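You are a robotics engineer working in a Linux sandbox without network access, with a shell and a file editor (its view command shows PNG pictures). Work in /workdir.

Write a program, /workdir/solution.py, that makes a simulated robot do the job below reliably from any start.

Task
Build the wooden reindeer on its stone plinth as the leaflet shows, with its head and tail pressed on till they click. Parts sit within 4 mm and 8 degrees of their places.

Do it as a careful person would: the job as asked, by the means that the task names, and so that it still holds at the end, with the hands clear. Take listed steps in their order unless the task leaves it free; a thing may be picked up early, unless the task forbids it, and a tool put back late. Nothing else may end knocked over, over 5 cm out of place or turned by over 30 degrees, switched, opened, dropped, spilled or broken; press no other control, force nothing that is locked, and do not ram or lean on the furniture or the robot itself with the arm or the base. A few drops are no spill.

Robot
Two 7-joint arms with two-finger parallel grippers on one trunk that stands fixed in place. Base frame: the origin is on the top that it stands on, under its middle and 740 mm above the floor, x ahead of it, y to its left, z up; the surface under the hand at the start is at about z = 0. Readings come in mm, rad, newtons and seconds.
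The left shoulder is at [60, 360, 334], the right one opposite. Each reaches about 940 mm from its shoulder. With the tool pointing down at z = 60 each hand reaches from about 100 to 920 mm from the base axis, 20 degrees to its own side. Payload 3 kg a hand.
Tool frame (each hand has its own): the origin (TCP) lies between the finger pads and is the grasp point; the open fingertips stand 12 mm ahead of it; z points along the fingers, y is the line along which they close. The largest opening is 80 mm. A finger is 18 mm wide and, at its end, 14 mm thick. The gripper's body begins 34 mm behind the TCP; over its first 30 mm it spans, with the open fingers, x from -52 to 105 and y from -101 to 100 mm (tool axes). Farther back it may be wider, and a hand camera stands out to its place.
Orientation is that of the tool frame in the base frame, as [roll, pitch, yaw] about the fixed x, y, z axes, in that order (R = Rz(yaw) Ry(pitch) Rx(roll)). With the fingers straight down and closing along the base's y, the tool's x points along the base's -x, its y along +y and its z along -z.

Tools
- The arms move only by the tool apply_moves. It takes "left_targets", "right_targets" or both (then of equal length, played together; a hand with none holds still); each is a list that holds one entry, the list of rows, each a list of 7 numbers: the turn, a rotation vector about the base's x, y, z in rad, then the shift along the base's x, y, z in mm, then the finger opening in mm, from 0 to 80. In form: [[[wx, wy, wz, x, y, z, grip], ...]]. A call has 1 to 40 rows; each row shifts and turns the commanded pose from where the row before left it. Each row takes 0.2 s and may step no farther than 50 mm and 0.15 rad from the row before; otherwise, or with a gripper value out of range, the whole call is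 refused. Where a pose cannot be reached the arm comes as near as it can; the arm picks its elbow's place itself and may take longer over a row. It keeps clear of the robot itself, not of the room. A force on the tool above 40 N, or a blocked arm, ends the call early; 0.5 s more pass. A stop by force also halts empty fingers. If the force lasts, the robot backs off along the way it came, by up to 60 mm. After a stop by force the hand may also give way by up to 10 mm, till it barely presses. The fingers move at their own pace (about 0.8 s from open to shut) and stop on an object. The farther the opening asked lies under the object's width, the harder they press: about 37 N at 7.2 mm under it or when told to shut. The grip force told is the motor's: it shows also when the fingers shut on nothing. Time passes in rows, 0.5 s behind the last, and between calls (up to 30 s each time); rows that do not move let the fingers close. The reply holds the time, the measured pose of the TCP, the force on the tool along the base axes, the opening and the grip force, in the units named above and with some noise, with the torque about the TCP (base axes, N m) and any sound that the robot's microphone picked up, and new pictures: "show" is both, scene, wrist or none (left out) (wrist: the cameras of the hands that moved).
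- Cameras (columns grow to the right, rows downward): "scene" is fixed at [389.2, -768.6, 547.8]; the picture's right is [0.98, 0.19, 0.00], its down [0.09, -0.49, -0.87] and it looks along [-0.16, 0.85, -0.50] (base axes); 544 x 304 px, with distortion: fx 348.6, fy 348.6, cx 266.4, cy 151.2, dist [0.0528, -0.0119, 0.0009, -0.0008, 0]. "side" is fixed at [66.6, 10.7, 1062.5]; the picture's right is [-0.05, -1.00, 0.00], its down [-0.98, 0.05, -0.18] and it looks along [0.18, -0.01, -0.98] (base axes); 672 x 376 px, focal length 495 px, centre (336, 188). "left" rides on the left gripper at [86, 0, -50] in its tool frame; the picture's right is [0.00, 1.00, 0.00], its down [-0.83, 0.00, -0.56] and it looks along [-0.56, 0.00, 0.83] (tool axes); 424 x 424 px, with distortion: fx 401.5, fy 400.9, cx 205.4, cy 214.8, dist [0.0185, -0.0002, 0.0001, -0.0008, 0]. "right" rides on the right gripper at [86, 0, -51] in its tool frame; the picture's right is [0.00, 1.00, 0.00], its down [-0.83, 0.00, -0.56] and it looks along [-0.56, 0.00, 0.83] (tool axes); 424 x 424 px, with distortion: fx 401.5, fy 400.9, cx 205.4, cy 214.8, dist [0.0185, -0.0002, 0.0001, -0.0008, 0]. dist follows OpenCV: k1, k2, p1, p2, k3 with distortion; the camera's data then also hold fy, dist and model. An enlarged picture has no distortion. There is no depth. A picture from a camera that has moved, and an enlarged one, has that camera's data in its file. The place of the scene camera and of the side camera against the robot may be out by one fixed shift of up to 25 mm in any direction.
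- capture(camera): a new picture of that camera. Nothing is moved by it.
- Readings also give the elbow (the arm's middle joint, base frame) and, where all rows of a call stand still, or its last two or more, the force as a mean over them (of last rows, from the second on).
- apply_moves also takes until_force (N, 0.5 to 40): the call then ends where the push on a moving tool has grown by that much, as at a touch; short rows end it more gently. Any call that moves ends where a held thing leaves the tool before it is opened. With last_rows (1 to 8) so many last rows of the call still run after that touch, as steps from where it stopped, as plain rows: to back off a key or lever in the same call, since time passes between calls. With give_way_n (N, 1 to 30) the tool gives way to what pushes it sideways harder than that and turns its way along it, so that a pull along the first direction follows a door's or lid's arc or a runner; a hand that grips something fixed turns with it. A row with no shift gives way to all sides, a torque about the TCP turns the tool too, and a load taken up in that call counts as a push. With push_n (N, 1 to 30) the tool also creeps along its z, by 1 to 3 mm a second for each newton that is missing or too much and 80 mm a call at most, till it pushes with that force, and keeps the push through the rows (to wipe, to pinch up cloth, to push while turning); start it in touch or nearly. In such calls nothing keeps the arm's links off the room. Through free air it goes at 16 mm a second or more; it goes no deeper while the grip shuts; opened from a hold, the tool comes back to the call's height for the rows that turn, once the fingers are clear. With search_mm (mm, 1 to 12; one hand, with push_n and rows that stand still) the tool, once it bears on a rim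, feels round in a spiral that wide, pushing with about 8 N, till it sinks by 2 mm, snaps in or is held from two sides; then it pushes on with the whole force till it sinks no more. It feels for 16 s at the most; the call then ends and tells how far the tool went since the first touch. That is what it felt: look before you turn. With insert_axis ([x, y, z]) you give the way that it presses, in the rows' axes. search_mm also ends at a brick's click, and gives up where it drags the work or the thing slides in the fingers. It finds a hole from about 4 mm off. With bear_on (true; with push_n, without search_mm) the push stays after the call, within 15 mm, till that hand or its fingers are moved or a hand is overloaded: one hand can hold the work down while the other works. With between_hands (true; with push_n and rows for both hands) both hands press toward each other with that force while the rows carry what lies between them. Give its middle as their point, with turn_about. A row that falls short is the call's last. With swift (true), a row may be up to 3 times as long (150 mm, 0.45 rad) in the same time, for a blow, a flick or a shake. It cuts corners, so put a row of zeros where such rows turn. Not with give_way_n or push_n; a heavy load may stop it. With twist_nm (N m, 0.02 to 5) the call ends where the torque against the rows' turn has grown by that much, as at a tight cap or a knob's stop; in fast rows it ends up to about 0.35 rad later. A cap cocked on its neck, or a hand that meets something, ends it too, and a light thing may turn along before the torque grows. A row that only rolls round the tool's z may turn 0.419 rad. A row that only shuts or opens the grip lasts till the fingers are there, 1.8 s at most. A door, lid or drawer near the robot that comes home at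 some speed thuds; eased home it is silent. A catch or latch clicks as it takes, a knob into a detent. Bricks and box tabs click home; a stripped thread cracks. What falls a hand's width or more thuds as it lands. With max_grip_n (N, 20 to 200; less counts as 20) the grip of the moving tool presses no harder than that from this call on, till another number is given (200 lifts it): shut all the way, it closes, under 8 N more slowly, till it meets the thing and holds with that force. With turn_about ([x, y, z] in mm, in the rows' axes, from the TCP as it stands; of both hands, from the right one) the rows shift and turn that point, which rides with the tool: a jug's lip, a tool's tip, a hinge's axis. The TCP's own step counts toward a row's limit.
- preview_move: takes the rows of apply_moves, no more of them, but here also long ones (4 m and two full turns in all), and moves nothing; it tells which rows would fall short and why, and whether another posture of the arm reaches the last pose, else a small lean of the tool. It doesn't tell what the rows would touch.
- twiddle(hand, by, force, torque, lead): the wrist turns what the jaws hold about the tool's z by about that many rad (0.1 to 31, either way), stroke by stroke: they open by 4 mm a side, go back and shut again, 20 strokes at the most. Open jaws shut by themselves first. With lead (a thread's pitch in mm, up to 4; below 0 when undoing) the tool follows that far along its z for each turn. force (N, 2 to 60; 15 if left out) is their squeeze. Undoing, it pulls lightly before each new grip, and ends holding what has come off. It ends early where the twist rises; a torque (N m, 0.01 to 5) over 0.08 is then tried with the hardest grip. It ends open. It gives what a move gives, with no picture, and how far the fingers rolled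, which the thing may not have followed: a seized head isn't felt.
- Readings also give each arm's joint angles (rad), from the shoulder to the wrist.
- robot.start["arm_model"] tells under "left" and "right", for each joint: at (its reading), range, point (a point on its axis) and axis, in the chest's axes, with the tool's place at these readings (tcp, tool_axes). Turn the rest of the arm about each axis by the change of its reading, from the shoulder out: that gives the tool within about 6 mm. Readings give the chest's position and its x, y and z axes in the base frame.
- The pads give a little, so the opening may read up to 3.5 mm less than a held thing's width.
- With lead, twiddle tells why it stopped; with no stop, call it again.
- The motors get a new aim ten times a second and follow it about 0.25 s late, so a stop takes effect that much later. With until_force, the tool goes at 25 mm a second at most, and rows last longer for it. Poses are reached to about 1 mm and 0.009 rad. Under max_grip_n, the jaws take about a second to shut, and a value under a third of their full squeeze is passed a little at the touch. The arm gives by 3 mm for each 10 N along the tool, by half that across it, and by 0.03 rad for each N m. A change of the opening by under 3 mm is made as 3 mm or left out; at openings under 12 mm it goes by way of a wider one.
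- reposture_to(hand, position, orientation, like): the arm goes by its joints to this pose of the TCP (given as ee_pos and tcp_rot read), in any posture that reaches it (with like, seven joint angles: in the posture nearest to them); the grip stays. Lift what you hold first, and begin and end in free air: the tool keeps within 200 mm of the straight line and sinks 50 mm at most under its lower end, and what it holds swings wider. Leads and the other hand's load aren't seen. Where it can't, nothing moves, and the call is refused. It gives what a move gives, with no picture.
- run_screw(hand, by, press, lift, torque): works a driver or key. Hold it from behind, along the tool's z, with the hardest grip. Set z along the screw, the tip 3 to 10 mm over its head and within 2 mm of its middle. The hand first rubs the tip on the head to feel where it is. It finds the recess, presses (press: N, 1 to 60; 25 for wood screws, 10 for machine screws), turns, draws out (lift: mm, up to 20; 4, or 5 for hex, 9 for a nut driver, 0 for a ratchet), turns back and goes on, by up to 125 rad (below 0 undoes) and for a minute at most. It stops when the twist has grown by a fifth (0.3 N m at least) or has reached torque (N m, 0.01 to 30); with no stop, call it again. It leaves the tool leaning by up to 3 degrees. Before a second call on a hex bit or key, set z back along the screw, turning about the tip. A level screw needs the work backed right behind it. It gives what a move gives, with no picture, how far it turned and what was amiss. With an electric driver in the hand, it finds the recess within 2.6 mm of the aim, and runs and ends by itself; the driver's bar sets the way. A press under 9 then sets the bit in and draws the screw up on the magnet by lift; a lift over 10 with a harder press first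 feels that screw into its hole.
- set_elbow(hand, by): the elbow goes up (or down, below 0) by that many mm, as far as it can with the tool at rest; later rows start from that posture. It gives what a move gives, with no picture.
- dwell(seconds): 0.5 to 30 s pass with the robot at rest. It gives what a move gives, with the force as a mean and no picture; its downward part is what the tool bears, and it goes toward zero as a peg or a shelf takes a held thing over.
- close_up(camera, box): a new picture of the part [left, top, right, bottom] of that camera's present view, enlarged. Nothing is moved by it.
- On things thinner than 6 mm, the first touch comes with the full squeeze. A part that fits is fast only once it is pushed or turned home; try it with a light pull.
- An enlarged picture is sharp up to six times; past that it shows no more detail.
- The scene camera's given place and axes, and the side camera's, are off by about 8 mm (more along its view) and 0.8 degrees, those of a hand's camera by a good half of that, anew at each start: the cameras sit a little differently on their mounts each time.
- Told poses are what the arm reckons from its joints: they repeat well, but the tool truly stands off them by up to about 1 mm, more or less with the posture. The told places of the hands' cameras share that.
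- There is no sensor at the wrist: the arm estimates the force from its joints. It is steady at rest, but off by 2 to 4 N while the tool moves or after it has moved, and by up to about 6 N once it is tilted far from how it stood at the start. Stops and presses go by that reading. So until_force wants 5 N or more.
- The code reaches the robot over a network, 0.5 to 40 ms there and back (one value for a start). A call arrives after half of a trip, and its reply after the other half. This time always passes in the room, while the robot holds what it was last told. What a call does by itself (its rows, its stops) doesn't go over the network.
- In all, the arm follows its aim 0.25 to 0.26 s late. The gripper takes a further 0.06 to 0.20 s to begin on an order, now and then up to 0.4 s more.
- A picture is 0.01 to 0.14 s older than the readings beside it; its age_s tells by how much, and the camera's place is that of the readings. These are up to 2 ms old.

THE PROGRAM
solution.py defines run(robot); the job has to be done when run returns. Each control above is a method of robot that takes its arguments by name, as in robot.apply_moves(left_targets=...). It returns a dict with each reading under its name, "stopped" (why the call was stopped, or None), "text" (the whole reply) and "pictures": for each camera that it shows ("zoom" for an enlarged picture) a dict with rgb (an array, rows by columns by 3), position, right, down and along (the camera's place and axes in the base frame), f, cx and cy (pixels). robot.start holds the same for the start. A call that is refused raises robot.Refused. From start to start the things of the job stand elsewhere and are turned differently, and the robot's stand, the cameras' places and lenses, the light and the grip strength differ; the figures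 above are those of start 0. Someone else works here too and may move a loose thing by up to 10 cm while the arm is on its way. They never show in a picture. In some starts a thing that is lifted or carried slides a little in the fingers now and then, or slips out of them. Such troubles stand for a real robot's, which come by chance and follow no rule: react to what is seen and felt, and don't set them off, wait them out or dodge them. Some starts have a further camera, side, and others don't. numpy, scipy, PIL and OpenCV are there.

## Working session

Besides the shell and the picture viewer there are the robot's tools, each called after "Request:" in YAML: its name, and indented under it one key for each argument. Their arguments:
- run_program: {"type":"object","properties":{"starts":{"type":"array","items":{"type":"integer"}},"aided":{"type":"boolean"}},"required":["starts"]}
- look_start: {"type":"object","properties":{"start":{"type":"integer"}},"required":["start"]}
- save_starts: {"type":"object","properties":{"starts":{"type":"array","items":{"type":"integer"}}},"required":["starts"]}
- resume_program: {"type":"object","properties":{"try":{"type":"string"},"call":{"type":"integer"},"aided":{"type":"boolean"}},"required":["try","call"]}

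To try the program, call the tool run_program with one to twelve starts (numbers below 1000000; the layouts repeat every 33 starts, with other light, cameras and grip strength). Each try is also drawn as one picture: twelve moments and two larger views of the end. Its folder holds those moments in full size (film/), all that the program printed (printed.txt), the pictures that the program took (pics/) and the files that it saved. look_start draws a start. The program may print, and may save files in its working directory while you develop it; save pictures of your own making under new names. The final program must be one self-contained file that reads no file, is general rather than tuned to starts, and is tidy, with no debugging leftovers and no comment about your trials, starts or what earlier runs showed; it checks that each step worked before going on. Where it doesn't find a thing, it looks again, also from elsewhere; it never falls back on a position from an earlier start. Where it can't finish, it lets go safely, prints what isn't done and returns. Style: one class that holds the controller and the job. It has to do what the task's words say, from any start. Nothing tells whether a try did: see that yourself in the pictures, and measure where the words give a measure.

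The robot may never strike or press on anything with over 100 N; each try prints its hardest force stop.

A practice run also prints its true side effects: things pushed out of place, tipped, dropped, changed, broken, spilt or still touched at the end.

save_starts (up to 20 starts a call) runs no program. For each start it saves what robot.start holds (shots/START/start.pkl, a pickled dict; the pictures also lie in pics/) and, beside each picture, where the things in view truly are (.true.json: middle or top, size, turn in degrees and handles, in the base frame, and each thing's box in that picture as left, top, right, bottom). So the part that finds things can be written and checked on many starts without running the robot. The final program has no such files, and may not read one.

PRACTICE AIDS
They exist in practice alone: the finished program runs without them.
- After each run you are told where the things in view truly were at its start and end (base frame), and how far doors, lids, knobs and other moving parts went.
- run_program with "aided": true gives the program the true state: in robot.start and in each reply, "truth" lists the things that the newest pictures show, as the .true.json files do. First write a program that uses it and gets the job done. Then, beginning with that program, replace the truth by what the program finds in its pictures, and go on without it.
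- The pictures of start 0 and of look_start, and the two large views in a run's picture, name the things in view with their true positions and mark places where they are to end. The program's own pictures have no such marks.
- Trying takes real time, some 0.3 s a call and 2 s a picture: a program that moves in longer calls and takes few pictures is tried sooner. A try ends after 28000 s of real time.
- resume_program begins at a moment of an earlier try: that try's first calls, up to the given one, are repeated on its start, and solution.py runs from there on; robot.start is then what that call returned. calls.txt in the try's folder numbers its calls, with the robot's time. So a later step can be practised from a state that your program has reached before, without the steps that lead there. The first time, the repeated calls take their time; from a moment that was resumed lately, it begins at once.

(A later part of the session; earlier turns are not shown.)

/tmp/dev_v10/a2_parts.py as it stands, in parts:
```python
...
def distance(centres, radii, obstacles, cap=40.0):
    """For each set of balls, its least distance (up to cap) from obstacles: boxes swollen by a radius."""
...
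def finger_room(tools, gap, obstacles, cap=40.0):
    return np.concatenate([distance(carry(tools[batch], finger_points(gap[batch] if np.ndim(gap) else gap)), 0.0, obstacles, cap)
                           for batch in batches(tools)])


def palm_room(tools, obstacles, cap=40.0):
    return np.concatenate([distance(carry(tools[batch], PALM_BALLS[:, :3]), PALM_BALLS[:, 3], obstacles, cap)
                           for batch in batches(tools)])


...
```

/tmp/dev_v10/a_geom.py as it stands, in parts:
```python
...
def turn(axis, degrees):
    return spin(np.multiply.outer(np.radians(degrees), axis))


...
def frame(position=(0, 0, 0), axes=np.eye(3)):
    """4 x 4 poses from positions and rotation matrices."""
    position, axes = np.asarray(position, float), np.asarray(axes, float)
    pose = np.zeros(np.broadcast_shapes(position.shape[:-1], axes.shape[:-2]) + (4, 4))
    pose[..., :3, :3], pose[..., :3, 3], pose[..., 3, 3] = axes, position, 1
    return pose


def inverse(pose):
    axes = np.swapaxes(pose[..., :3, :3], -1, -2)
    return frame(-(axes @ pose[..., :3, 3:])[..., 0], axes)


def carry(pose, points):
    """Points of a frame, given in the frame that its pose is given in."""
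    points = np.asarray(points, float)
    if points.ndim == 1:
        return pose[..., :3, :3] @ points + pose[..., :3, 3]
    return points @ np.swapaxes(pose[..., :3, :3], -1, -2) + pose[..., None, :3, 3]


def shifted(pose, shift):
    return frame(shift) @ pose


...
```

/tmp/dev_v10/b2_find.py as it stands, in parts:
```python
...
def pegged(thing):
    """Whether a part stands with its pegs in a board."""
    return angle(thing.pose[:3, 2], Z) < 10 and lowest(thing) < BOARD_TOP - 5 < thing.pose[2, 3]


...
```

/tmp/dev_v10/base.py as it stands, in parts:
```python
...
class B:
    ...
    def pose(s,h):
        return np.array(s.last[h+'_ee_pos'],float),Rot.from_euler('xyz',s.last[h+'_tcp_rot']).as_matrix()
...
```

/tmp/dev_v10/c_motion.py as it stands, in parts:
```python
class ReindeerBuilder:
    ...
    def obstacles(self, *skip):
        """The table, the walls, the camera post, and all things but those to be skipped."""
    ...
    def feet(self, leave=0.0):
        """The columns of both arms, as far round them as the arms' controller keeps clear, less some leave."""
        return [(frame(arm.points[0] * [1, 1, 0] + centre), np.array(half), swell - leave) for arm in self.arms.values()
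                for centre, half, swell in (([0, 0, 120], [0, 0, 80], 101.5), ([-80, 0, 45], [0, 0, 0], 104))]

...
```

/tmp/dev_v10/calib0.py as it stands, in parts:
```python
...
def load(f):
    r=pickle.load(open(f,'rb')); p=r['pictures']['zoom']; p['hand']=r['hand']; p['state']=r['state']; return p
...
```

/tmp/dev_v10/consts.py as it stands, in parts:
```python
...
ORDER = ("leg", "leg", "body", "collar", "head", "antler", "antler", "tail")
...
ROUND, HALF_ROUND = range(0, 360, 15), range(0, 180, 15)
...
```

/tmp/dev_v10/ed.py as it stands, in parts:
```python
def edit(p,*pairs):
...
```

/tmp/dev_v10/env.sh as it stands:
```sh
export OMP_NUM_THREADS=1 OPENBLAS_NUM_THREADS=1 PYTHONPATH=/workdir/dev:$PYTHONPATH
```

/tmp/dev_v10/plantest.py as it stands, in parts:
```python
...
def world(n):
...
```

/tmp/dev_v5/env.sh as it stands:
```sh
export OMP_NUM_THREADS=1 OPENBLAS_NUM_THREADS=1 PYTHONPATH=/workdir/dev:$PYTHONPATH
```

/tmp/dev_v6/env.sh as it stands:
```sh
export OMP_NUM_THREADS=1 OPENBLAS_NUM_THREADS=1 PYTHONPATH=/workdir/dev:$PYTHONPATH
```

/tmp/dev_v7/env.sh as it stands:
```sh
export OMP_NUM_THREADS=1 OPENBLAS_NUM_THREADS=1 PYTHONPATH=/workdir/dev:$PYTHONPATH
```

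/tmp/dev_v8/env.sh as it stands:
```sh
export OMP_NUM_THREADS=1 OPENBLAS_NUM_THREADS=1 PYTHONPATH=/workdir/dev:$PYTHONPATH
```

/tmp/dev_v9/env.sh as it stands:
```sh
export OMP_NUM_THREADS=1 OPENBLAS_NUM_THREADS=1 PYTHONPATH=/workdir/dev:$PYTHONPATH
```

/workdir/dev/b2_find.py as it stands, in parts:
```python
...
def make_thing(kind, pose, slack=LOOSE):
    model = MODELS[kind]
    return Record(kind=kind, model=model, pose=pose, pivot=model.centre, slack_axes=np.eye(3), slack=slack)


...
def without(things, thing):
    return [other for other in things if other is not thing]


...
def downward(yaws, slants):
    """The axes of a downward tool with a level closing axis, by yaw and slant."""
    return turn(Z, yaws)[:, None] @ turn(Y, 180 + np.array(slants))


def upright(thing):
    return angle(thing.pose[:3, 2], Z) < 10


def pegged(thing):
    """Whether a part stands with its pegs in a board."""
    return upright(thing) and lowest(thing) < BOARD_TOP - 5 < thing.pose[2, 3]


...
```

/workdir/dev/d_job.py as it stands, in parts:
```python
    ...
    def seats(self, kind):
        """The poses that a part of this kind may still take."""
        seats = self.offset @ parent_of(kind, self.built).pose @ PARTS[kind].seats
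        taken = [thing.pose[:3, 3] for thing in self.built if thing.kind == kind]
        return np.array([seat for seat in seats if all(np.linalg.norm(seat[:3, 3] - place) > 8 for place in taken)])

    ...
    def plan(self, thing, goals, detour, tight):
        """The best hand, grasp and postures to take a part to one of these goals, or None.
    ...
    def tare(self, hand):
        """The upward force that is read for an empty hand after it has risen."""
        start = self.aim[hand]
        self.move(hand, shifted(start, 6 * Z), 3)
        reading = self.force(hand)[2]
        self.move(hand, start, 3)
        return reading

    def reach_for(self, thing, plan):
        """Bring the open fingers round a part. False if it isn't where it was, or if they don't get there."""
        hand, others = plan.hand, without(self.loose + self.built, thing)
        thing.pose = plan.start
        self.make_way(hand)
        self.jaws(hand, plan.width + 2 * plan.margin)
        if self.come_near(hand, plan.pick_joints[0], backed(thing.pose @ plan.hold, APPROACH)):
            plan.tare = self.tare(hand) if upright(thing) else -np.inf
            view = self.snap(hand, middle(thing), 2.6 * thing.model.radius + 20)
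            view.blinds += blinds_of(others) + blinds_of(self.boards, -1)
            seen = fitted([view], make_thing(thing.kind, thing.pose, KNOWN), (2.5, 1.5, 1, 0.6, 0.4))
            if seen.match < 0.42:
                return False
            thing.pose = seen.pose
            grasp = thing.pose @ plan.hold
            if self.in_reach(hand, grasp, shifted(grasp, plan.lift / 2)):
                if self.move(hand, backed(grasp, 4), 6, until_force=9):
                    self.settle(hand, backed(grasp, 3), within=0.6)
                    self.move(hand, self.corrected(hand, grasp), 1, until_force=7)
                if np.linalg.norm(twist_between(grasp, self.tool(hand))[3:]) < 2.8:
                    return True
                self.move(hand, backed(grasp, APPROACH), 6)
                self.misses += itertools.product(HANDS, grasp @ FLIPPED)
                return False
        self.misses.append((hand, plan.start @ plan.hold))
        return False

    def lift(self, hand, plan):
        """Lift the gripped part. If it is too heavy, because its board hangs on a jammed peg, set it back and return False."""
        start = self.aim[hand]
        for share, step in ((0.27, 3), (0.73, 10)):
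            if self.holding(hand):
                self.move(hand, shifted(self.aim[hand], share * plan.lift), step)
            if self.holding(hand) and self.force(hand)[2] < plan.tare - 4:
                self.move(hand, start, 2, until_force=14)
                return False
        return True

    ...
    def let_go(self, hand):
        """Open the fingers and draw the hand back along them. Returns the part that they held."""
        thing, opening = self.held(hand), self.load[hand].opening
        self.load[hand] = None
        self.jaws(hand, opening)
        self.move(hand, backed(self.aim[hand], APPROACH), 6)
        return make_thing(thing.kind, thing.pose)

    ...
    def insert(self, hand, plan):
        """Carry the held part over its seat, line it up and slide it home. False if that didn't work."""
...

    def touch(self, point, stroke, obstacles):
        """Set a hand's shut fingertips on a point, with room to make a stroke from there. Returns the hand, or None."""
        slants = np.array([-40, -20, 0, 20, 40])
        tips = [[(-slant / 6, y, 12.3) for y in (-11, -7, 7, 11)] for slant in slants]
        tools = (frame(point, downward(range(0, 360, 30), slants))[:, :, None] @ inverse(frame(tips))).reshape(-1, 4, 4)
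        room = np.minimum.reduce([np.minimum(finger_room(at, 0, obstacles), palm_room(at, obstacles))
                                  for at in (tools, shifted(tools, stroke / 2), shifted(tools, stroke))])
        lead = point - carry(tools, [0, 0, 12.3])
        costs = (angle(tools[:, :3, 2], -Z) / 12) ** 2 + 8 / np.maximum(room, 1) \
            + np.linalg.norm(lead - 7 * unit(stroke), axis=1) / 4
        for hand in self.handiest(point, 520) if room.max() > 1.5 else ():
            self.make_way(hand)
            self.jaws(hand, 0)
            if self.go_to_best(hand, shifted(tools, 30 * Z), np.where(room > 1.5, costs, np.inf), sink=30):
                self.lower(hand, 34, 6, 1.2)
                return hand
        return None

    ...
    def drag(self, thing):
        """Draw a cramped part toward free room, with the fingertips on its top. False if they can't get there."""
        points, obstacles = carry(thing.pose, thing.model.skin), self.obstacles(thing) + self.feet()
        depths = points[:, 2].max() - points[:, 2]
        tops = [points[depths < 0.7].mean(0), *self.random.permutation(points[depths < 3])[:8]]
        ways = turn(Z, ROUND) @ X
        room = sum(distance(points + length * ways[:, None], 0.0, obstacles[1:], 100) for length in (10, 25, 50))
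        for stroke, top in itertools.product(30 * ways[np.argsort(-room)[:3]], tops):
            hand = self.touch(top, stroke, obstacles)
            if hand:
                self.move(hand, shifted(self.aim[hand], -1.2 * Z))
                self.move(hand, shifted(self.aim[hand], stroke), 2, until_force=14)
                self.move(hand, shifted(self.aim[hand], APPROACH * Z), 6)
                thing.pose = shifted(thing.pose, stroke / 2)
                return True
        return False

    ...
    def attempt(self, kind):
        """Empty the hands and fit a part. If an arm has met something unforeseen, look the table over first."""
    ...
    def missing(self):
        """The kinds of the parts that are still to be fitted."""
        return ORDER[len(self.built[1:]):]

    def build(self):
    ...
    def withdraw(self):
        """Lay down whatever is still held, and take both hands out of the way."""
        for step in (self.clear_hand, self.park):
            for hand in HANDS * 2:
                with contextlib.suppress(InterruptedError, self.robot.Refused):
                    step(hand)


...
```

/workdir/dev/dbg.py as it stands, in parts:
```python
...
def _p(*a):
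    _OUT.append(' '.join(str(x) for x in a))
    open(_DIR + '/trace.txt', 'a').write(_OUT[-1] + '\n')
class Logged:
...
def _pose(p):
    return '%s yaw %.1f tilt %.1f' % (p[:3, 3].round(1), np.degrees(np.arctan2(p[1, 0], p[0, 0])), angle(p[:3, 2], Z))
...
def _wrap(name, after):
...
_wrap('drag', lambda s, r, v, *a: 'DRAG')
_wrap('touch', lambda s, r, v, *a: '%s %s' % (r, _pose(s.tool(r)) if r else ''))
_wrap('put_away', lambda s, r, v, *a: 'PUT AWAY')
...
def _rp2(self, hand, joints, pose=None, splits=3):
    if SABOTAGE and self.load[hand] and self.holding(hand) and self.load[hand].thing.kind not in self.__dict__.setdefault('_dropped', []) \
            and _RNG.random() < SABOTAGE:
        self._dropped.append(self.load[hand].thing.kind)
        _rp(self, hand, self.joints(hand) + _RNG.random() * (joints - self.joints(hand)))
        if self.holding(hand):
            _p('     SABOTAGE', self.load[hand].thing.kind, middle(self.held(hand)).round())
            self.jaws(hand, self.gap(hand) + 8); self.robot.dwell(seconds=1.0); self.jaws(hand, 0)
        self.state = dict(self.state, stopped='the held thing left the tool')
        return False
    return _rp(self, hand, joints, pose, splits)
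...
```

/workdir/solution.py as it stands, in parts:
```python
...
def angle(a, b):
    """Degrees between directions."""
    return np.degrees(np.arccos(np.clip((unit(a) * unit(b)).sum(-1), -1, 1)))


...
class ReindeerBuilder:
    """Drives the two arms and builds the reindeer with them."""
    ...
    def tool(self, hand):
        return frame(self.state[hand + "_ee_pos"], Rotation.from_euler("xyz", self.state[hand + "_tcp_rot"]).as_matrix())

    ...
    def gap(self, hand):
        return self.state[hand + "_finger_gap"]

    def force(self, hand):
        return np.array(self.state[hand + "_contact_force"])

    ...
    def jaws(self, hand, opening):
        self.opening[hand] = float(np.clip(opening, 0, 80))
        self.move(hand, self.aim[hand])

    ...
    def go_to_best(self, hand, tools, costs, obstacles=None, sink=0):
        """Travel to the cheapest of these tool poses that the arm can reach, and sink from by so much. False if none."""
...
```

```bash
cd /workdir; . dev/env.sh; sed -n 95,222p dev/a2_parts.py; cat dev/plantest.py; sed -n 355,440p dev/b2_find.py; grep -n "follow_sheet" runs/036_start557/trace.txt | cut -c1-200
```

```text
JOINT_COSTS = np.array([0.4, 0.6, 0.6, 0.2, 0.45, 0.3, 0.15])
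# Balls (x, y, z, radius) that fill the gripper's body and the wrist, in the tool frame.
PALM_BALLS = np.array([(x, y, -39, 5) for x in (-14, 0, 14) for y in np.linspace(-96, 96, 17)]
                      + [(0, y, -53, 19.5) for y in np.linspace(-83, 83, 13)]
                      + [(0, y, -86, 31) for y in np.linspace(-72, 72, 7)]
                      + [(*([93, 0, -67] + turn(Y, -34) @ corner * 6.5), 8.5) for corner in CORNERS]
                      + [(-41, 0, -66, 23), (70, 0, -82, 9), (50, 0, -90, 9)], float)
WRIST_BALLS = np.array([(0, 0, -250, 50), (0, 0, -207, 56), (0, 0, -165, 50), (0, 0, -130, 46), (0, 64, -134, 29)], float)
BULK_BALLS = np.array([(0, y, -70, 38) for y in (-68, -34, 0, 34, 68)]
                      + [(93, 0, -67, 23), (-41, 0, -66, 23), (0, 45, -8, 25), (0, -45, -8, 25), (0, 0, -8, 25)], float)
HAND_MARKS = np.array([(0, 0, 12), (0, 100, -40), (0, -100, -40), (93, 0, -67)], float)


def arm_model(told, chest):
    """Joint axes and ranges of an arm, in the base frame."""
    axes = unit(np.array(told["axis"]) @ chest[:3, :3].T)
    u, _, v = np.linalg.svd(np.array(told["tool_axes"]).T)
    low, high = np.array(told["range"]).T
    low[1] = max(low[1], BACK_LEAN)
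    return Record(at=np.array(told["at"]), low=low, high=high, points=carry(chest, told["point"]), axes=axes,
                  cross=np.cross(np.eye(3), axes[:, None]), tool=chest @ frame(told["tcp"], u @ v))


def forward(arm, joints):
    """Tool poses, joint points and joint axes of many postures."""
    count = len(joints)
    axes, shift = np.tile(np.eye(3), (count, 1, 1)), np.zeros((count, 3))
    points, directions = np.empty((2, count, 7, 3))
    sine, versine = np.sin(joints - arm.at), 1 - np.cos(joints - arm.at)
    for i, cross in enumerate(arm.cross):
        points[:, i], directions[:, i] = axes @ arm.points[i] + shift, axes @ arm.axes[i]
        axes = axes @ (np.eye(3) + sine[:, i, None, None] * cross + versine[:, i, None, None] * (cross @ cross))
        shift = points[:, i] - axes @ arm.points[i]
    return frame(shift, axes) @ arm.tool, points, directions


def solve(arm, goals, joints, rounds=30):
    """Postures near the given ones that reach the goal poses, and which of them do."""
    low, high = arm.low + JOINT_MARGINS, arm.high - JOINT_MARGINS
    joints, miss = np.clip(joints, low, high), np.full(len(joints), np.inf)
    live = np.arange(len(joints))
    for _ in range(rounds):
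        tool, points, directions = forward(arm, joints[live])
        error = np.hstack([(goals[live, :3, 3] - tool[:, :3, 3]) / 300,
                           spin_of(goals[live, :3, :3] @ tool[:, :3, :3].transpose(0, 2, 1))])
        miss[live] = np.linalg.norm(error, axis=1)
        busy = miss[live] > 5e-4
        if not busy.any():
            break
        jacobian = np.concatenate([np.cross(directions, tool[:, None, :3, 3] - points) / 300, directions], 2)[busy]
        live, error = live[busy], error[busy]
        error *= np.minimum(1, 0.7 / miss[live])[:, None]
        for _ in range(2):
            damped = jacobian.transpose(0, 2, 1) @ jacobian + 2e-3 * np.eye(6)
            step = (jacobian @ np.linalg.solve(damped, error[..., None]))[..., 0]
            jacobian = jacobian * ~((joints[live] <= low) & (step < 0) | (joints[live] >= high) & (step > 0))[..., None]
        joints[live] = np.clip(joints[live] + step, low, high)
    return joints, miss < 2e-3


def link_balls(arm, joints):
    """Tool poses, and the arm as balls from the shoulder to the fingers: centres and radii."""
    tool, points, axes = forward(arm, joints)
    shoulder, upper, elbow, wrist = (points[:, i] for i in (1, 2, 3, 4))
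    forearm = axes[:, 4] * np.sign(((wrist - elbow) * axes[:, 4]).sum(1))[:, None]
    balls = [(shoulder + 68 * axes[:, 1], 64), (shoulder - 68 * axes[:, 1], 64), (shoulder, 66),
             (0.7 * shoulder + 0.3 * upper, 62), (0.35 * shoulder + 0.65 * upper, 62),
             (elbow + 52 * axes[:, 3], 60), (elbow - 52 * axes[:, 3], 60), (wrist - 310 * forearm, 62),
             (wrist - 230 * forearm, 60), (wrist - 120 * forearm + 45 * axes[:, 5], 55),
             (wrist - 120 * forearm - 45 * axes[:, 5], 55), (wrist + 68 * axes[:, 5], 56),
             (wrist - 68 * axes[:, 5], 56), (wrist, 58)]
    on_tool = np.vstack([WRIST_BALLS, BULK_BALLS])
    centres = np.concatenate([np.stack([c for c, _ in balls], 1), carry(tool, on_tool[:, :3])], 1)
    return tool, centres, np.r_[[r for _, r in balls], on_tool[:, 3]]


def distance(centres, radii, obstacles, cap=40.0):
    """For each set of balls, its least distance (up to cap) from obstacles: boxes swollen by a radius."""
    result = np.full(len(centres), float(cap))
    middle = centres.mean(1)
    reach = (np.linalg.norm(centres - middle[:, None], axis=2) + radii).max(1)
    for pose, half, swell in obstacles:
        near = box_distance(middle, pose, half) - reach - swell < result
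        if near.any():
            result[near] = np.minimum(result[near], (box_distance(centres[near], pose, half) - radii).min(1) - swell)
    return result


def slab(low, high):
    """An upright obstacle between two corners."""
    return frame(np.add(low, high) / 2), np.subtract(high, low) / 2, 0.0


def path_length(path):
    return np.linalg.norm(np.diff(path, axis=0), axis=1).sum()


def shortcut(path, free):
    """A path without the stops that free straight moves can skip."""
    kept = [0]
    while kept[-1] < len(path) - 1:
        ahead = path[kept[-1] + 1:]
        kept.append(kept[-1] + 1 + max(np.flatnonzero(free(np.broadcast_to(path[kept[-1]], ahead.shape), ahead)), default=0))
    return list(path[kept])


def batches(items, size=1000):
    """Slices that cut a long array into pieces that take little memory."""
    return [slice(k, k + size) for k in range(0, max(len(items), 1), size)]


def finger_room(tools, gap, obstacles, cap=40.0):
    return np.concatenate([distance(carry(tools[batch], finger_points(gap[batch] if np.ndim(gap) else gap)), 0.0, obstacles, cap)
                           for batch in batches(tools)])


def palm_room(tools, obstacles, cap=40.0):
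    return np.concatenate([distance(carry(tools[batch], PALM_BALLS[:, :3]), PALM_BALLS[:, 3], obstacles, cap)
                           for batch in batches(tools)])


def backed(tools, length):
    """Tool poses drawn back along the fingers."""
    return tools @ frame([0, 0, -length])


def boxes_of(thing, swell=0.0):
    return [(thing.pose @ pose, half, swell) for pose, half in thing.model.boxes]
import sys,time; sys.path.insert(0,'/workdir/dev')
from data import *
def world(n):
    st=pickle.load(open(f'/workdir/shots/{n}/start.pkl','rb'))
    b=ReindeerBuilder(Record(start=st)); b.robot.log=[]
    st=dict(st)
    for h in HANDS: st[h+'_joint angles']=PARKED
    b.state=st
    for t in truth(n).values():
        m=MODELS[t['kind']]; R=turn(Z,t['yaw'])@turn(Y,t['tilt']); c=np.array(t['centre'])
        if t['kind']=='board': c[2]=9
        th=make_thing(t['kind'],frame(c-R@m.centre,R))
        if t['tilt']>20: th.pose[2,3]-=carry(th.pose,m.corners)[:,2].min()
        {'board':b.boards,'plinth':b.built}.get(t['kind'],b.loose).append(th)
    b.offset=np.eye(4)
    for kinds in (('leg','body'),('antler','head')):
        ps=np.array([middle(t) for t in b.loose if t.kind in kinds and t.pose[2,3]>15 and t.pose[2,2]>.9])
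        if len(b.boards)<2 and not any(box_distance(ps.mean(0)*[1,1,0],*boxes_of(x)[0][:2])<5 for x in b.boards): b.boards.append(make_thing('board',frame([340,ps[:,1].mean(),18])))
    ls=[t for f in glob.glob(f'/workdir/shots/{n}/pics/*.true.json') for t in json.load(open(f))['things'] if 'leaflet' in t['name']][0]
    b.sheet=make_thing('sheet',frame([ls['centre'][0]-96,ls['centre'][1],0]))
    left=564 if ls['centre'][1]<260 else 610 if ls['centre'][1]<300 else 664 if ls['centre'][1]<400 else 762
    b.bounds=Record(far=660 if n==29 else 718,left=left,right=left-1200)
    return b
if __name__=='__main__':
  for n in map(int,sys.argv[1:]):
    b=world(n); s=''; t0=time.time()
    for kind in ORDER:
        thing=min((t for t in b.loose if t.kind==kind),key=lambda t:t.pose[2,2])
        for _ in range(3):
            r=b.best_plan(thing)
            if r is None or r.cost>4 or not r.final or _: s+=' %s:'%kind[:2]+('NONE' if r is None else '%s%.1f(%.0f,%.0f)%s'%(r.hand[0].upper(),r.cost,angle((r.start@r.hold)[:3,2],-Z),angle((r.goal@r.hold)[:3,2],-Z),'' if r.final else '->%s'%r.goal[:2,3].round()))+('' if r is None or r.margin==6 else 'TIGHT')
            if r is None or r.final: break
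            thing.pose=r.goal
        b.loose=[t for t in b.loose if t is not thing]; b.built.append(make_thing(kind,r.goal@inverse(r.twin) if r and r.final else b.seats(kind)[0]))
    print(n,s,'%.0fs'%(time.time()-t0),flush=True)
# ---------------------------------------------------------------- grasps

@functools.lru_cache(None)
def grasps(kind):
    """Ways to hold a part: tool poses in its frame by direction and by offset of the pads, their widths and costs."""
    own = boxes_of(make_thing(kind, np.eye(4)))
    offsets = np.array([(x, 0, z) for z in (0, 2, -2.5, -4.8, -6.5, -8.2) for x in (0, -3, 3, -6, 6)], float)
    poses, widths, costs = [], [], []
    for point, axis, width, play, cost in PARTS[kind].holds:
        axes = (swing(Y, axis) @ turn(Y, ROUND)[:, None] @ turn(Z, [0, 180])).reshape(-1, 3, 3)
        tools = frame(point, axes)[:, None] @ frame(offsets - 3 * Z)
        flat = tools.reshape(-1, 4, 4)
        room = np.minimum.reduce([palm_room(flat, own) - 4, finger_room(flat, width + 2, own)]
                                 + [finger_room(backed(flat, back), width + 10, own) - 1 for back in (0, 8, 16, 26)])
        poses.append(tools)
        widths += [width] * len(tools)
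        costs.append(np.where(room.reshape(len(tools), -1) > 0, cost + (offsets ** 2).sum(1) / play ** 2, np.inf))
    return np.vstack(poses), np.array(widths), np.vstack(costs)


def crowding(tools, widths, obstacles, margin, rise):
    """The cost of grasps for lack of room, on the way in and as the hand rises. The fingers open by a margin a side."""
    costs = np.full(len(tools), np.inf)
    free = finger_room(tools, widths + 2 * margin, obstacles, 1) > 0.9
    tools, widths = tools[free], widths[free]
    fingers = np.minimum.reduce([finger_room(backed(tools, back), widths + 2 * margin, obstacles, 5) for back in (0, 12, 28)]
                                + [finger_room(shifted(tools, up * Z), widths, obstacles, 5) for up in (0, rise / 6)])
    palm = np.minimum.reduce([palm_room(backed(tools, APPROACH), obstacles, 20)]
                             + [palm_room(shifted(tools, up * Z), obstacles, 20) for up in {0, rise / 3, rise}])
    costs[free] = np.where((fingers > 0.9) & (palm > 2.5), 0.5 * (1 - fingers / 5) ** 2 + 1.5 * (1 - palm / 20) ** 3, np.inf)
    return costs


def grasp_costs(kind, poses, obstacles, margin, slant):
    """The cost of each grasp on a part at each of these poses, by direction, offset and pose.

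    A tool that slants by that many degrees costs 1.
    """
    holds, widths, own = grasps(kind)
    costs = np.full(own.shape + (len(poses),), np.inf)
    tools = poses @ holds[:, None, 0]
    slants = angle(tools[..., :3, 2], -Z)
    way, pose = np.nonzero((slants < 92) & np.isfinite(own).any(1)[:, None])
    hopeful = palm_room(tools[way, pose], obstacles, 0) > -8
    k, offset = np.nonzero(np.isfinite(own[way]) & hopeful[:, None])
    way, pose = way[k], pose[k]
    costs[way, offset, pose] = (slants[way, pose] / slant) ** 2 + crowding(
        poses[pose] @ holds[way, offset], widths[way], obstacles, margin, LIFT + 10)
    return costs


def pinches(thing, axes):
    """Places where a tool with these axes could pinch a part just as it lies: tool poses, widths and costs.

    A pinch is good where the pads meet the part on opposite spots, and its surface there is square to them.
    """
    centre, cell = frame(middle(thing), axes), 1.5
    back = inverse(thing.pose) @ centre
    corners = carry(inverse(back), thing.model.corners)
    xs, zs = (np.arange(corners[:, k].min() - 9, corners[:, k].max() + 9, cell) for k in (0, 2))
    cells = np.stack(np.broadcast_arrays(xs[:, None], 0, zs), -1)
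    enter, leave = chords(thing.model, carry(back, cells.reshape(-1, 3)), back[:3, 1])
    sides = np.where(enter < leave, [-enter, leave], -99).max(2).reshape(2, len(xs), len(zs))
    heart, core, pad, rim = (maximum_filter(sides, (1, size, size)) for size in (7, 11, 13, 15))
    widths, way_in = pad.sum(0), np.maximum.accumulate(rim, axis=2)
    costs = ((widths - maximum_filter(sides.sum(0), 11)) / 3) ** 2 + ((way_in - core).max(0) / 1.1) ** 2 \
        + np.minimum((pad - heart).max(0) / 2, 1.5) + (cells ** 2).sum(2) / 25 ** 2
    good = (widths > 3) & (widths < 73) & (costs < 7) & (np.arange(len(xs)) % 2 == 0)[:, None]
    tools = centre @ frame(cells[good] + np.outer((pad[1] - pad[0])[good] / 2, Y) - 3 * Z)
    return tools, widths[good], np.where(palm_room(tools, boxes_of(thing), 3) > 2, costs[good], np.inf)


def layings(kind, holds):
    """For each hold on a part and each slant of the tool: how high over the table to let go, and the cost.

    That is low where the part has hardly any way to fall, and comes to rest on a handy side.
    """
    part, downs = PARTS[kind], turn(Y, -SLANTS) @ Z
    hand = np.maximum((finger_points(0) @ downs.T).max(0) + 1, (PALM_BALLS[:, :3] @ downs.T + PALM_BALLS[:, 3:]).max(0) + 4)
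    depth = (carry(inverse(holds), MODELS[kind].corners) @ downs.T).max(1)
    sides = np.array(part.lays) @ part.twins[:, :3, :3]
    tilts = angle((downs @ holds[:, :3, :3].transpose(0, 2, 1))[:, :, None, None], sides).min(2)
    rest = ((tilts / 22) ** 2 + 4 * np.arange(len(part.lays))).min(2)
    return np.maximum(depth, hand), np.minimum(rest, 12) + (np.maximum(0, hand - depth) / 5) ** 2 + (SLANTS / 50) ** 2


2:41 follow_sheet: [455.6 313.5  -0.1] yaw 3.2 tilt 0.1 match 0.68 
30:108 follow_sheet: [455.6 313.5  -0.1] yaw 3.2 tilt 0.1 match 0.68 
96:312 follow_sheet: [455.3 312.3   0. ] yaw 3.3 tilt 0.1 match 0.72 
```

View /workdir/runs/036_start557/d293_inspect_collar.jpg

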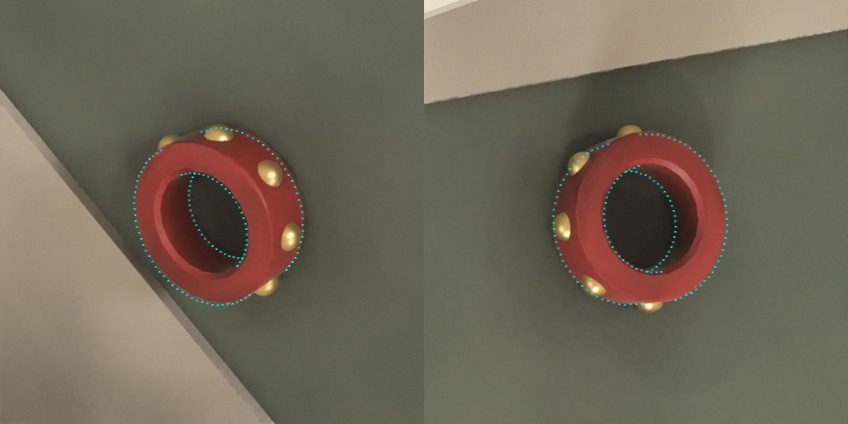

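```bash
cd /workdir; . dev/env.sh; nproc; cat > dev/nooks.py <<'E'
import sys; sys.path.insert(0,'/workdir/dev')
from plantest import *
from multiprocessing import Pool
n=int(sys.argv[1]); b=world(n)
for kind in ORDER[:3]:
    thing=next(t for t in b.loose if t.kind==kind); b.loose=without(b.loose,thing); b.built.append(make_thing(kind,b.seats(kind)[0]))
b.loose=[t for t in b.loose if t.kind!='collar']
obs=b.obstacles()+b.feet()
def feas(point,stroke,opening,slants,yaws,rolls):
    axes=downward(yaws,slants)
    tips=[[(-np.clip(s/6,-7,7),side*(opening/2+y),12.3) for y in (7,11) for side in (-1,1)] for s in slants]
    tools=(frame(point,axes)[:,:,None,None]@frame(axes=turn(X,rolls))[:,None]@inverse(frame(tips))[:,None]).reshape(-1,4,4)
    for at in (0,1,.5):
        t=shifted(tools,stroke*at); tools=tools[palm_room(t,obs,2)>1.5]
        if not len(tools): return False
        t=shifted(tools,stroke*at); tools=tools[finger_room(t,opening,obs,2)>1.5]
        if not len(tools): return False
    return True
S5=[-40,-20,0,20,40]; S7=[-55,-40,-20,0,20,40,55]
OPTS=[('.',0,S5,range(0,360,30),[0]),('o',78,S5,range(0,360,30),[0]),('f',78,S7,range(0,360,15),[0]),('r',78,S7,range(0,360,15),[-12,12])]
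def cell(xy):
    x,y=xy; p=np.array([x,y,6.])
    real=[o for o in obs[1:]]
    d=distance(p[None,None],0.0,real,200)[0]
    if d<5: return '#'
    if d>120: return ' '
    th=make_thing('collar',frame(p)); pts=carry(th.pose,th.model.skin)
    ways=turn(Z,ROUND)@X
    room=sum(distance(pts+l*ways[:,None],0.0,obs[1:],100) for l in (10,25,50))
    tops=[p+[0,0,6]+14*w for w in turn(Z,range(0,360,60))@X]
    for ch,*o in OPTS:
        if any(feas(t,s,*o) for s in 30*ways[np.argsort(-room)[:3]] for t in tops): return ch
    return 'X'
xs=np.arange(b.bounds.far-18,-60,-20); ys=np.arange(b.bounds.left-18,-500,-12)
with Pool(4) as P: r=P.map(cell,[(x,y) for x in xs for y in ys],8)
for i,x in enumerate(xs): print('%4d'%x,''.join(r[i*len(ys):(i+1)*len(ys)]))
E
time timeout 560 python dev/nooks.py 29
```

```text
1
 642 XXXXXXXXX######################################XXXffoooooooooooooooooooooooooooooooooooooooooooo
 622 XXXXXXXXX######################################XXffoo...........................................
 602 XXXXXXXXX######################################ffoo.............................................
 582 XXXXXXXXX######################################fo...............................................
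 562 XXXXXXXXX######################################o................................................
 542 XXXXXXXXX######################################o................................................
 522 XXXXXXXXX######################################o........      ..................................
 502 XXXXoffXX######################################.................................................
 482 XXXoooofX######################################.................................................
 462 Xfoo.ooof######################################.......................####......................
 442 Xoo................########################rro........................################..........
 422 foo................########################ro...##....................#######################...
 402 oo.................########################....r########..............#######################...
 382 oo.................########################r..o##############........########################...
 362 oo.................########################...o##################....########################...
 342 oo.................########################...###################....#######################....
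 322 oo.................########################...##################.....#######################....
 302 oo.................########################...##################....########################....
 282 oo.................########################.........###########.....########################....
 262 oo.................########################..............######.....########################....
 242 oo.................########################.........................#######################.....
 222 oo.................########################........................########################.....
 202 oo.................########################........................########################.....
 182 oo....................oooo.........................................########################.....
 162 oo.................ooooooXooo...............................................oo############......
 142 oo................o##########oo.............................................ooo##########ro.....
 122 oo..............oo#############oo...........................................oo#############oo.o.
 102 oo.............oo###############oo.........................................oo###############ofoo
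  82 oo.............o#################o........................................oo#################XXX
  62 oo............oo#################o...................fff..................oo#################XXX
  42 oo.............o#################o................#########................o#################XXX
  22 oo.............of###############oo................#########................of###############XXXX
   2 oo.............o#################.................#########................o#################XXX
 -18 oo..............#################.................#########.................#################XXX
 -38 oo..............#################.................#########.................#################ooo
 -58 oo..............################..................#########.................################oo.o
real	2m7.554s
user	3m39.195s
sys	0m11.047s
```

```bash
cd /workdir; cat dev/replay.py; echo ------; cat dev/replay2.py; echo -----; ls /tmp/*.py dev/ ; sed -n 1,3p runs/036_start557/trace.txt | cut -c1-300; sed -n 90,112p runs/036_start557/trace.txt | cut -c1-200; grep -n "^3[01][0-9]" runs/036_start557/calls.txt | cut -c1-120
```

```text
"""Replays a run's log through its own solution and dumps the fitting cases."""
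import sys,pickle,importlib.util,copy,os
d='/workdir/runs/'+sys.argv[1]
spec=importlib.util.spec_from_file_location('sol',d+'/solution.py'); S=importlib.util.module_from_spec(spec); sys.modules['sol']=S; spec.loader.exec_module(S)
log=pickle.load(open(d+'/log.pkl','rb'))
class Ref(Exception): pass
class Fake:
    Refused=Ref
    def __init__(s): s.start=log[0][2]; s.i=0
    def __getattr__(s,name):
        def call(**k):
            s.i+=1; n,kk,rep=log[s.i]
            assert n==name,(s.i,n,name)
            if isinstance(rep,str): raise Ref(rep)
            return rep
        return call
os.makedirs('/tmp/rp',exist_ok=True); S._DIR='/tmp/rp'
cases=[]; B=S.ReindeerBuilder
def slim(v): return dict(rgb=v.rgb,told=v.told,pose=v.pose,f=v.f,centre=v.centre,hand=v.hand,blinds=list(v.blinds))
def th(t): return copy.copy(t)
def wrap(name,before,after):
    f=getattr(B,name)
    def g(self,*a,**k):
        n0=len(self._views); c=before(self,*a,**k); r=f(self,*a,**k)
        c.update(after(self,r,self._views[n0:])); c.update(name=name,call=fake.i,tints=self.tints,run=sys.argv[1]); cases.append(c); return r
    setattr(B,name,g)
snap=B.snap
def snap2(self,*a,**k):
    v=snap(self,*a,**k); v.first=v.pose; return v
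B.snap=snap2
def fresh(v): return dict(slim(v),pose=v.first)
wrap('measure',lambda s,hand,views,slack,*a:dict(views=[fresh(v) for v in views],thing=th(s.held(hand)),built=[th(b) for b in s.built],hand=hand,tool=s.tool(hand),slack=slack),lambda s,r,v:dict(result=r))
wrap('seen_on_seat',lambda s,kind,seat:dict(kind=kind,seat=seat,built=[th(b) for b in s.built]),lambda s,r,v:dict(result=r is not None,views=[fresh(w) for w in v]))
wrap('inspect',lambda s,t,*a:dict(boards=[th(b) for b in s.boards],thing=th(t),others=[th(b) for b in s.built+s.loose if b is not t]),lambda s,r,v:dict(result=r,views=[fresh(w) for w in v[:2]]))
wrap('reach_for',lambda s,t,plan:dict(boards=[th(b) for b in s.boards],hold=plan.hold,width=plan.width,margin=plan.margin,thing=S.make_thing(t.kind,plan.start),others=[th(b) for b in s.built+s.loose if b is not t]),lambda s,r,v:dict(result=r,views=[fresh(w) for w in v[:1]]))
def world(s): return dict(state={k:v for k,v in s.state.items() if k!='pictures'},arms=s.arms,load={h:copy.copy(l) for h,l in s.load.items()},built=[th(b) for b in s.built],loose=[th(b) for b in s.loose],boards=s.boards,bounds=s.bounds,sheet=s.sheet,mounts=s.mounts,misses=list(s.misses),aim=dict(s.aim),told_mount=s.told_mount,opening=dict(s.opening),decoys=list(s.decoys),trails=dict(getattr(s,'trails',{h:[] for h in S.HANDS})))
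wrap('travel',lambda s,hand,q,*a:dict(world=world(s),hand=hand,goal=q,views=None),lambda s,r,v:dict(result=r))
wrap('best_plan',lambda s,t:dict(world=world(s),index=[o is t for o in s.loose].index(True),views=None),lambda s,r,v:dict(result=r))
fake=Fake(); S.run(fake)
print(sys.argv[1],len(cases),fake.i,len(log)-1,S._OUT[-2][-200:])
pickle.dump(cases,open('/tmp/cases_%s.pkl'%sys.argv[1],'wb'))
------
"""Replays a run's log through its own solution and dumps the fitting cases."""
import sys,pickle,importlib.util,copy,os
d='/workdir/runs/'+sys.argv[1]
spec=importlib.util.spec_from_file_location('sol',d+'/solution.py'); S=importlib.util.module_from_spec(spec); sys.modules['sol']=S; spec.loader.exec_module(S)
log=pickle.load(open(d+'/log.pkl','rb'))
class Ref(Exception): pass
class Fake:
    Refused=Ref
    def __init__(s): s.start=log[0][2]; s.i=0
    def __getattr__(s,name):
        def call(**k):
            s.i+=1; n,kk,rep=log[s.i]
            if s.i>int(sys.argv[2]): raise KeyError("end")
            assert n==name,(s.i,n,name)
            if isinstance(rep,str): raise Ref(rep)
            return rep
        return call
os.makedirs('/tmp/rp',exist_ok=True); S._DIR='/tmp/rp'
cases=[]; B=S.ReindeerBuilder
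def slim(v): return dict(rgb=v.rgb,told=v.told,pose=v.pose,f=v.f,centre=v.centre,hand=v.hand,blinds=list(v.blinds))
def th(t): return copy.copy(t)
def wrap(name,before,after):
    f=getattr(B,name)
    def g(self,*a,**k):
        n0=len(self._views); c=before(self,*a,**k); r=f(self,*a,**k)
        c.update(after(self,r,self._views[n0:])); c.update(name=name,call=fake.i,tints=self.tints,run=sys.argv[1]); cases.append(c); return r
    setattr(B,name,g)
snap=B.snap
def snap2(self,*a,**k):
    v=snap(self,*a,**k); v.first=v.pose; return v
B.snap=snap2
def fresh(v): return dict(slim(v),pose=v.first)
wrap('measure',lambda s,hand,views,slack,*a:dict(views=[fresh(v) for v in views],thing=th(s.held(hand)),built=[th(b) for b in s.built],hand=hand,tool=s.tool(hand),slack=slack),lambda s,r,v:dict(result=r))
wrap('seen_on_seat',lambda s,kind,seat:dict(kind=kind,seat=seat,built=[th(b) for b in s.built]),lambda s,r,v:dict(result=r is not None,views=[fresh(w) for w in v]))
wrap('inspect',lambda s,t,*a:dict(boards=[th(b) for b in s.boards],thing=th(t),others=[th(b) for b in s.built+s.loose if b is not t]),lambda s,r,v:dict(result=r,views=[fresh(w) for w in v[:2]]))
wrap('reach_for',lambda s,t,plan:dict(boards=[th(b) for b in s.boards],hold=plan.hold,width=plan.width,margin=plan.margin,thing=S.make_thing(t.kind,plan.start),others=[th(b) for b in s.built+s.loose if b is not t]),lambda s,r,v:dict(result=r,views=[fresh(w) for w in v[:1]]))
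def world(s): return dict(state={k:v for k,v in s.state.items() if k!='pictures'},arms=s.arms,load={h:copy.copy(l) for h,l in s.load.items()},built=[th(b) for b in s.built],loose=[th(b) for b in s.loose],boards=s.boards,bounds=s.bounds,sheet=s.sheet,mounts=s.mounts,misses=list(s.misses),aim=dict(s.aim),told_mount=s.told_mount,opening=dict(s.opening),decoys=list(s.decoys))
wrap('travel',lambda s,hand,q,*a:dict(world=world(s),hand=hand,goal=q,views=None),lambda s,r,v:dict(result=r))
wrap('best_plan',lambda s,t:dict(world=world(s),index=[o is t for o in s.loose].index(True),views=None),lambda s,r,v:dict(result=r))
fake=Fake(); S.run(fake)
print(sys.argv[1],len(cases),fake.i,len(log)-1,S._OUT[-2][-200:])
pickle.dump(cases,open('/tmp/cases_%s.pkl'%sys.argv[1],'wb'))
-----
/tmp/cs.py
/tmp/d1.py
/tmp/d2.py
/tmp/d3.py
/tmp/e1.py
/tmp/few.py
/tmp/final.py
/tmp/final_v8.py
/tmp/lifts.py
/tmp/mkprobe.py
/tmp/nomcases.py
/tmp/p.py
/tmp/presses.py
/tmp/probe.py
/tmp/pt.py
/tmp/pt2.py
/tmp/r401.py
/tmp/sol_dry.py
/tmp/sol_old.py
/tmp/solution_v10.py
/tmp/t1.py
/tmp/t10.py
/tmp/t11.py
/tmp/t12.py
/tmp/t13.py
/tmp/t14.py
/tmp/t15.py
/tmp/t16.py
/tmp/t17.py
/tmp/t18.py
/tmp/t19.py
/tmp/t2.py
/tmp/t20.py
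/tmp/t21.py
/tmp/t22.py
/tmp/t23.py
/tmp/t24.py
/tmp/t25.py
/tmp/t25b.py
/tmp/t26.py
/tmp/t27.py
/tmp/t28.py
/tmp/t29.py
/tmp/t3.py
/tmp/t30.py
/tmp/t31.py
/tmp/t4.py
/tmp/t5.py
/tmp/t6.py
/tmp/t7.py
/tmp/t8.py
/tmp/t9.py
/tmp/top.py
/tmp/u1.py
/tmp/u2.py
/tmp/u3.py
/tmp/u4.py

dev/:
a2_parts.py
a_geom.py
b2_find.py
b_vis.py
base.py
c_motion.py
cal0.pkl
calib0.py
cam0.py
cases.py
consts.py
d_job.py
data.py
dbg.py
dropgen.py
drops1.pkl
drops2.pkl
droptest.py
dryrun.py
ed.py
env.sh
kin0.py
mk.sh
mkfinal.py
mont.py
nom.py
nooks.py
ortho.py
plantest.py
replay.py
replay2.py
sab.py
shapefit.py
shapes0.py
sum.py
t1.py
thumbtest.py
trace.txt
41 calibrate: True [335.5 -12.6  22.1] yaw 72.8 tilt 0.1 agree [0.91 0.8  0.88 0.79 0.87 0.88 0.8  0.83] mounts [array([0.13, 0.08, 0.49, 2.38, 2.43, 0.95]), array([-0.61, -0.49,  0.17,  0.28, -3.42,  1.4 ])] 
41 follow_sheet: [455.6 313.5  -0.1] yaw 3.2 tilt 0.1 match 0.68 
41 survey: [335.5 -12.6  22.1] yaw 72.8 tilt 0.1 boards ['[283.3 320.8  18.4] yaw 89.9 tilt 0.1', '[ 305.2 -312.3   18.3] yaw 81.7 tilt 0.0']
     NOTE 278 [('heard', 'thud'), ('stopped (left hand)', 'the held thing left the tool; the commanded pose is now the measured one')]
278 travel: FAILED left [ 0.6   0.16  0.27  2.12  0.36  1.24 -2.48] 
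278 carry_over: FAILED 
280 fit_part: collar FALSE (13s)
293 inspect: True left collar mid [588.7  78.8   6.4] [588.7  78.8   6.4] yaw 1.6 tilt 1.3 agree [0.85] 
293 inspect: True left collar mid [588.7  78.8   6.4] [588.7  78.8   6.4] yaw 1.6 tilt 1.3 agree [0.85] (14s)
312 follow_sheet: [455.3 312.3   0. ] yaw 3.3 tilt 0.1 match 0.72 
312 search: [335.5 -12.6  22.1] yaw 72.8 tilt 0.1 boards ['[284.9 319.7  18.4] yaw 90.0 tilt 0.1', '[ 302.9 -311.4   18.3] yaw 81.6 tilt 0.0']
      tail [ 294. -356.   27.] tilt 0 sc 0.87
      head [ 219. -302.   29.] tilt 1 sc 0.72
      antler [ 331. -230.   38.] tilt 2 sc 0.68
      antler [ 323. -290.   41.] tilt 2 sc 0.67
      collar [589.  79.   6.] tilt 1 sc 0.00 (19s)
312 best_plan: None (61s)
312 pinch_plan: None (4s)
312 blocker: None 
312 touch: None  
312 touch: None  
312 touch: None  
312 touch: None  
312 touch: None  
312 touch: None  
312 touch: None  
300:300 489.2 s close_up
301:301 490.7 s reposture_to
302:302 490.7 s close_up
303:303 492.4 s reposture_to
304:304 494.2 s reposture_to
305:305 494.2 s close_up
306:306 496.4 s reposture_to
307:307 496.4 s close_up
308:308 497.6 s reposture_to
309:309 497.6 s close_up
310:310 498.9 s reposture_to
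311:311 499.0 s close_up
312:312 501.2 s reposture_to
313:313 532.9 s reposture_to
314:314 534.5 s reposture_to
315:315 535.4 s reposture_to
316:316 535.4 s close_up
317:317 538.3 s reposture_to
318:318 541.6 s reposture_to
319:319 541.6 s close_up
```

```bash
cd /workdir; . dev/env.sh; cd dev; python - <<'E'
from ed import edit
edit('d_job.py',
("plan.tare = self.tare(hand) if upright(thing) else -np.inf","plan.tare = self.tare(hand) if pegged(thing) else -np.inf"),
("self.force(hand)[2] < plan.tare - 4:","self.force(hand)[2] < plan.tare - 4.7:"),
(('''    def touch(self, point, stroke, obstacles):''','''        lead = point'''),
'''    def touch(self, point, stroke, obstacles, opening=0):
        """Set a fingertip on a point, with room to make a stroke from there. Returns the hand, or None."""
        slants = np.array([-55, -40, -20, 0, 20, 40, 55])
        tips = [[(x, y + np.sign(y) * opening / 2, 12.3) for y in (-11, -7, 7, 11)] for x in np.clip(-slants / 6, -7, 7)]
        tools = (frame(point, downward(ROUND, slants))[:, :, None] @ inverse(frame(tips))).reshape(-1, 4, 4)
        room = np.minimum.reduce([np.minimum(finger_room(at, opening, obstacles), palm_room(at, obstacles))
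                                  for at in (tools, shifted(tools, stroke / 2), shifted(tools, stroke))])
'''),
("            self.jaws(hand, 0)\n            if self.go_to_best(hand, shifted(tools, 30","            self.jaws(hand, opening)\n            if self.go_to_best(hand, shifted(tools, 30"),
('''        """Draw a cramped part toward free room, with the fingertips on its top. False if they can't get there."""
''','''        """Draw a cramped part toward free room, with a fingertip on its top. False if none gets there.

        With the fingers spread, one of them reaches farther into a corner.
        """
'''),
('''        for stroke, top in itertools.product(30 * ways[np.argsort(-room)[:3]], tops):
            hand = self.touch(top, stroke, obstacles)
''','''        for opening, stroke, top in itertools.product((0, 78), 30 * ways[np.argsort(-room)[:3]], tops):
            hand = self.touch(top, stroke, obstacles, opening)
'''))
edit('b2_find.py',
('''def upright(thing):
    return angle(thing.pose[:3, 2], Z) < 10


''',''),("    return upright(thing) and lowest","    return angle(thing.pose[:3, 2], Z) < 10 and lowest"))
edit('dbg.py',("_wrap('touch', lambda s, r, v, *a: '%s %s' % (r, _pose(s.tool(r)) if r else ''))","_wrap('touch', lambda s, r, v, *a: '%s %s gap %s' % (r, _pose(s.tool(r)), s.gap(r)) if r else None)"))
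E
cat > mkstate.py <<'E'
"""Replays a run's log up to a call and pickles the builder's state."""
import sys,pickle,importlib.util,copy,os
d='/workdir/runs/'+sys.argv[1]; N=int(sys.argv[2])
spec=importlib.util.spec_from_file_location('sol',d+'/solution.py'); S=importlib.util.module_from_spec(spec); sys.modules['sol']=S; spec.loader.exec_module(S)
log=pickle.load(open(d+'/log.pkl','rb'))
class Ref(Exception): pass
class Fake:
    Refused=Ref
    def __init__(s): s.start=log[0][2]; s.i=0
    def __getattr__(s,name):
        def call(**k):
            s.i+=1; n,kk,rep=log[s.i]
            if s.i>N: raise KeyError('end')
            assert n==name,(s.i,n,name)
            if isinstance(rep,str): raise Ref(rep)
            return rep
        return call
os.makedirs('/tmp/rp',exist_ok=True); S._DIR='/tmp/rp'
b=S.ReindeerBuilder(S.Logged(Fake()))
try: b.build()
except KeyError: pass
def th(t): return (t.kind,t.pose,getattr(t,'match',0.7))
st=dict(built=[th(t) for t in b.built],loose=[th(t) for t in b.loose],boards=[th(t) for t in b.boards],sheet=th(b.sheet),bounds=vars(b.bounds),
 plain={k:getattr(b,k) for k in ('tints','mounts','aim','opening','trails')},
 start={k:v for k,v in log[0][2].items() if k!='truth'})
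st['start']['pictures']={h:dict(p,rgb=p['rgb']*0) for h,p in st['start']['pictures'].items() if h in S.HANDS}
pickle.dump(st,open('/tmp/state_%s_%d.pkl'%(sys.argv[1],N),'wb')); print(b.robot.r.i,st['bounds'],[t[0] for t in st['built']])
E
cat > mkresume.py <<'E'
import sys,zlib,base64,subprocess
subprocess.run('/workdir/dev/mk.sh')
blob=base64.b64encode(zlib.compress(open(sys.argv[1],'rb').read())).decode()
open('/workdir/solution.py','a').write('''
import zlib as _z, base64 as _b
_ST=_pickle.loads(_z.decompress(_b.b64decode(%r)))
_init=ReindeerBuilder.__init__
def _init2(self, robot):
    now=robot.start; robot.start=_ST['start']; _init(self, robot); self.state=now
    def th(t):
        x=make_thing(t[0],t[1]); x.match=t[2]; return x
    for k in ('built','loose','boards'): setattr(self,k,[th(t) for t in _ST[k]])
    self.sheet=th(_ST['sheet']); self.bounds=Record(**_ST['bounds']); self.__dict__.update(_ST['plain'])
ReindeerBuilder.__init__=_init2
ReindeerBuilder.rise=ReindeerBuilder.survey=lambda s: None
def _build(self):
    for kind in self.missing()[:%d]:
        if not any(self.attempt(kind) for _ in range(8)): raise RuntimeError(kind)
ReindeerBuilder.build=_build
def run(robot):
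    global _RNG
    _RNG=np.random.default_rng(0); robot=Logged(robot); b=ReindeerBuilder(robot)
    try: b.build()
    except Exception: _p(_tb.format_exc()[-1500:]); print('ENDED BY', _tb.format_exc()[-200:])
    b.withdraw(); open('trace.txt','w').write('\\n'.join(_OUT))
'''%(blob,int(sys.argv[2])))
E
cd ..; time timeout 570 python dev/mkstate.py 036_start557 312
```

```text
313 {'far': np.float64(670.0), 'left': np.float64(614.0), 'right': np.float64(-586.0)} ['plinth', 'leg', 'leg', 'body']
real	3m34.791s
user	3m28.446s
sys	0m0.846s
```

```bash
cd /workdir; . dev/env.sh; python dev/mkresume.py /tmp/state_036_start557_312.pkl 1; python -c "import solution; print('ok')"
```

```text
ok
```

Request:
resume_program:
  try: "036_start557"
  call: 312

```text
start 557: the program ran to its end; ended at 862 s after 146 calls; force stops 0; side effects: none; picture: runs/037_start557/film.png
truly, at the start (base frame, mm): stone plinth middle [336.0, -12.0, 11.0], turned -107.0 degrees; leg pair middle [200.0, 235.0, 53.0], turned -90.0 degrees; leg pair middle [44.0, 173.0, 8.0], turned 156.0 degrees; reindeer body middle [321.0, 315.0, 60.0], turned -18.0 degrees; red collar middle [115.0, -223.0, 6.0], turned 101.0 degrees; antler middle [331.0, -229.0, 44.0], turned -98.0 degrees; antler middle [323.0, -288.0, 44.0], turned -98.0 degrees; reindeer head middle [221.0, -300.0, 34.0], turned -98.0 degrees; white tail middle [294.0, -355.0, 26.0], turned -98.0 degrees; second reindeer parts board middle [305.0, -311.0, 13.0], turned -98.0 degrees; reindeer leaflet middle [552.0, 319.0, 133.0], turned -87.0 degrees
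truly, at the end (base frame, mm): stone plinth middle [336.0, -12.0, 11.0], turned -107.0 degrees; leg pair middle [324.0, -50.0, 57.0], turned -107.0 degrees; leg pair middle [347.0, 26.0, 57.0], turned -107.0 degrees; reindeer body middle [336.0, -12.0, 134.0], turned -106.0 degrees; red collar middle [324.0, -53.0, 138.0], turned -92.0 degrees; antler middle [331.0, -229.0, 44.0], turned -98.0 degrees; antler middle [323.0, -288.0, 44.0], turned -98.0 degrees; reindeer head middle [221.0, -300.0, 34.0], turned -98.0 degrees; white tail middle [294.0, -355.0, 26.0], turned -98.0 degrees
```

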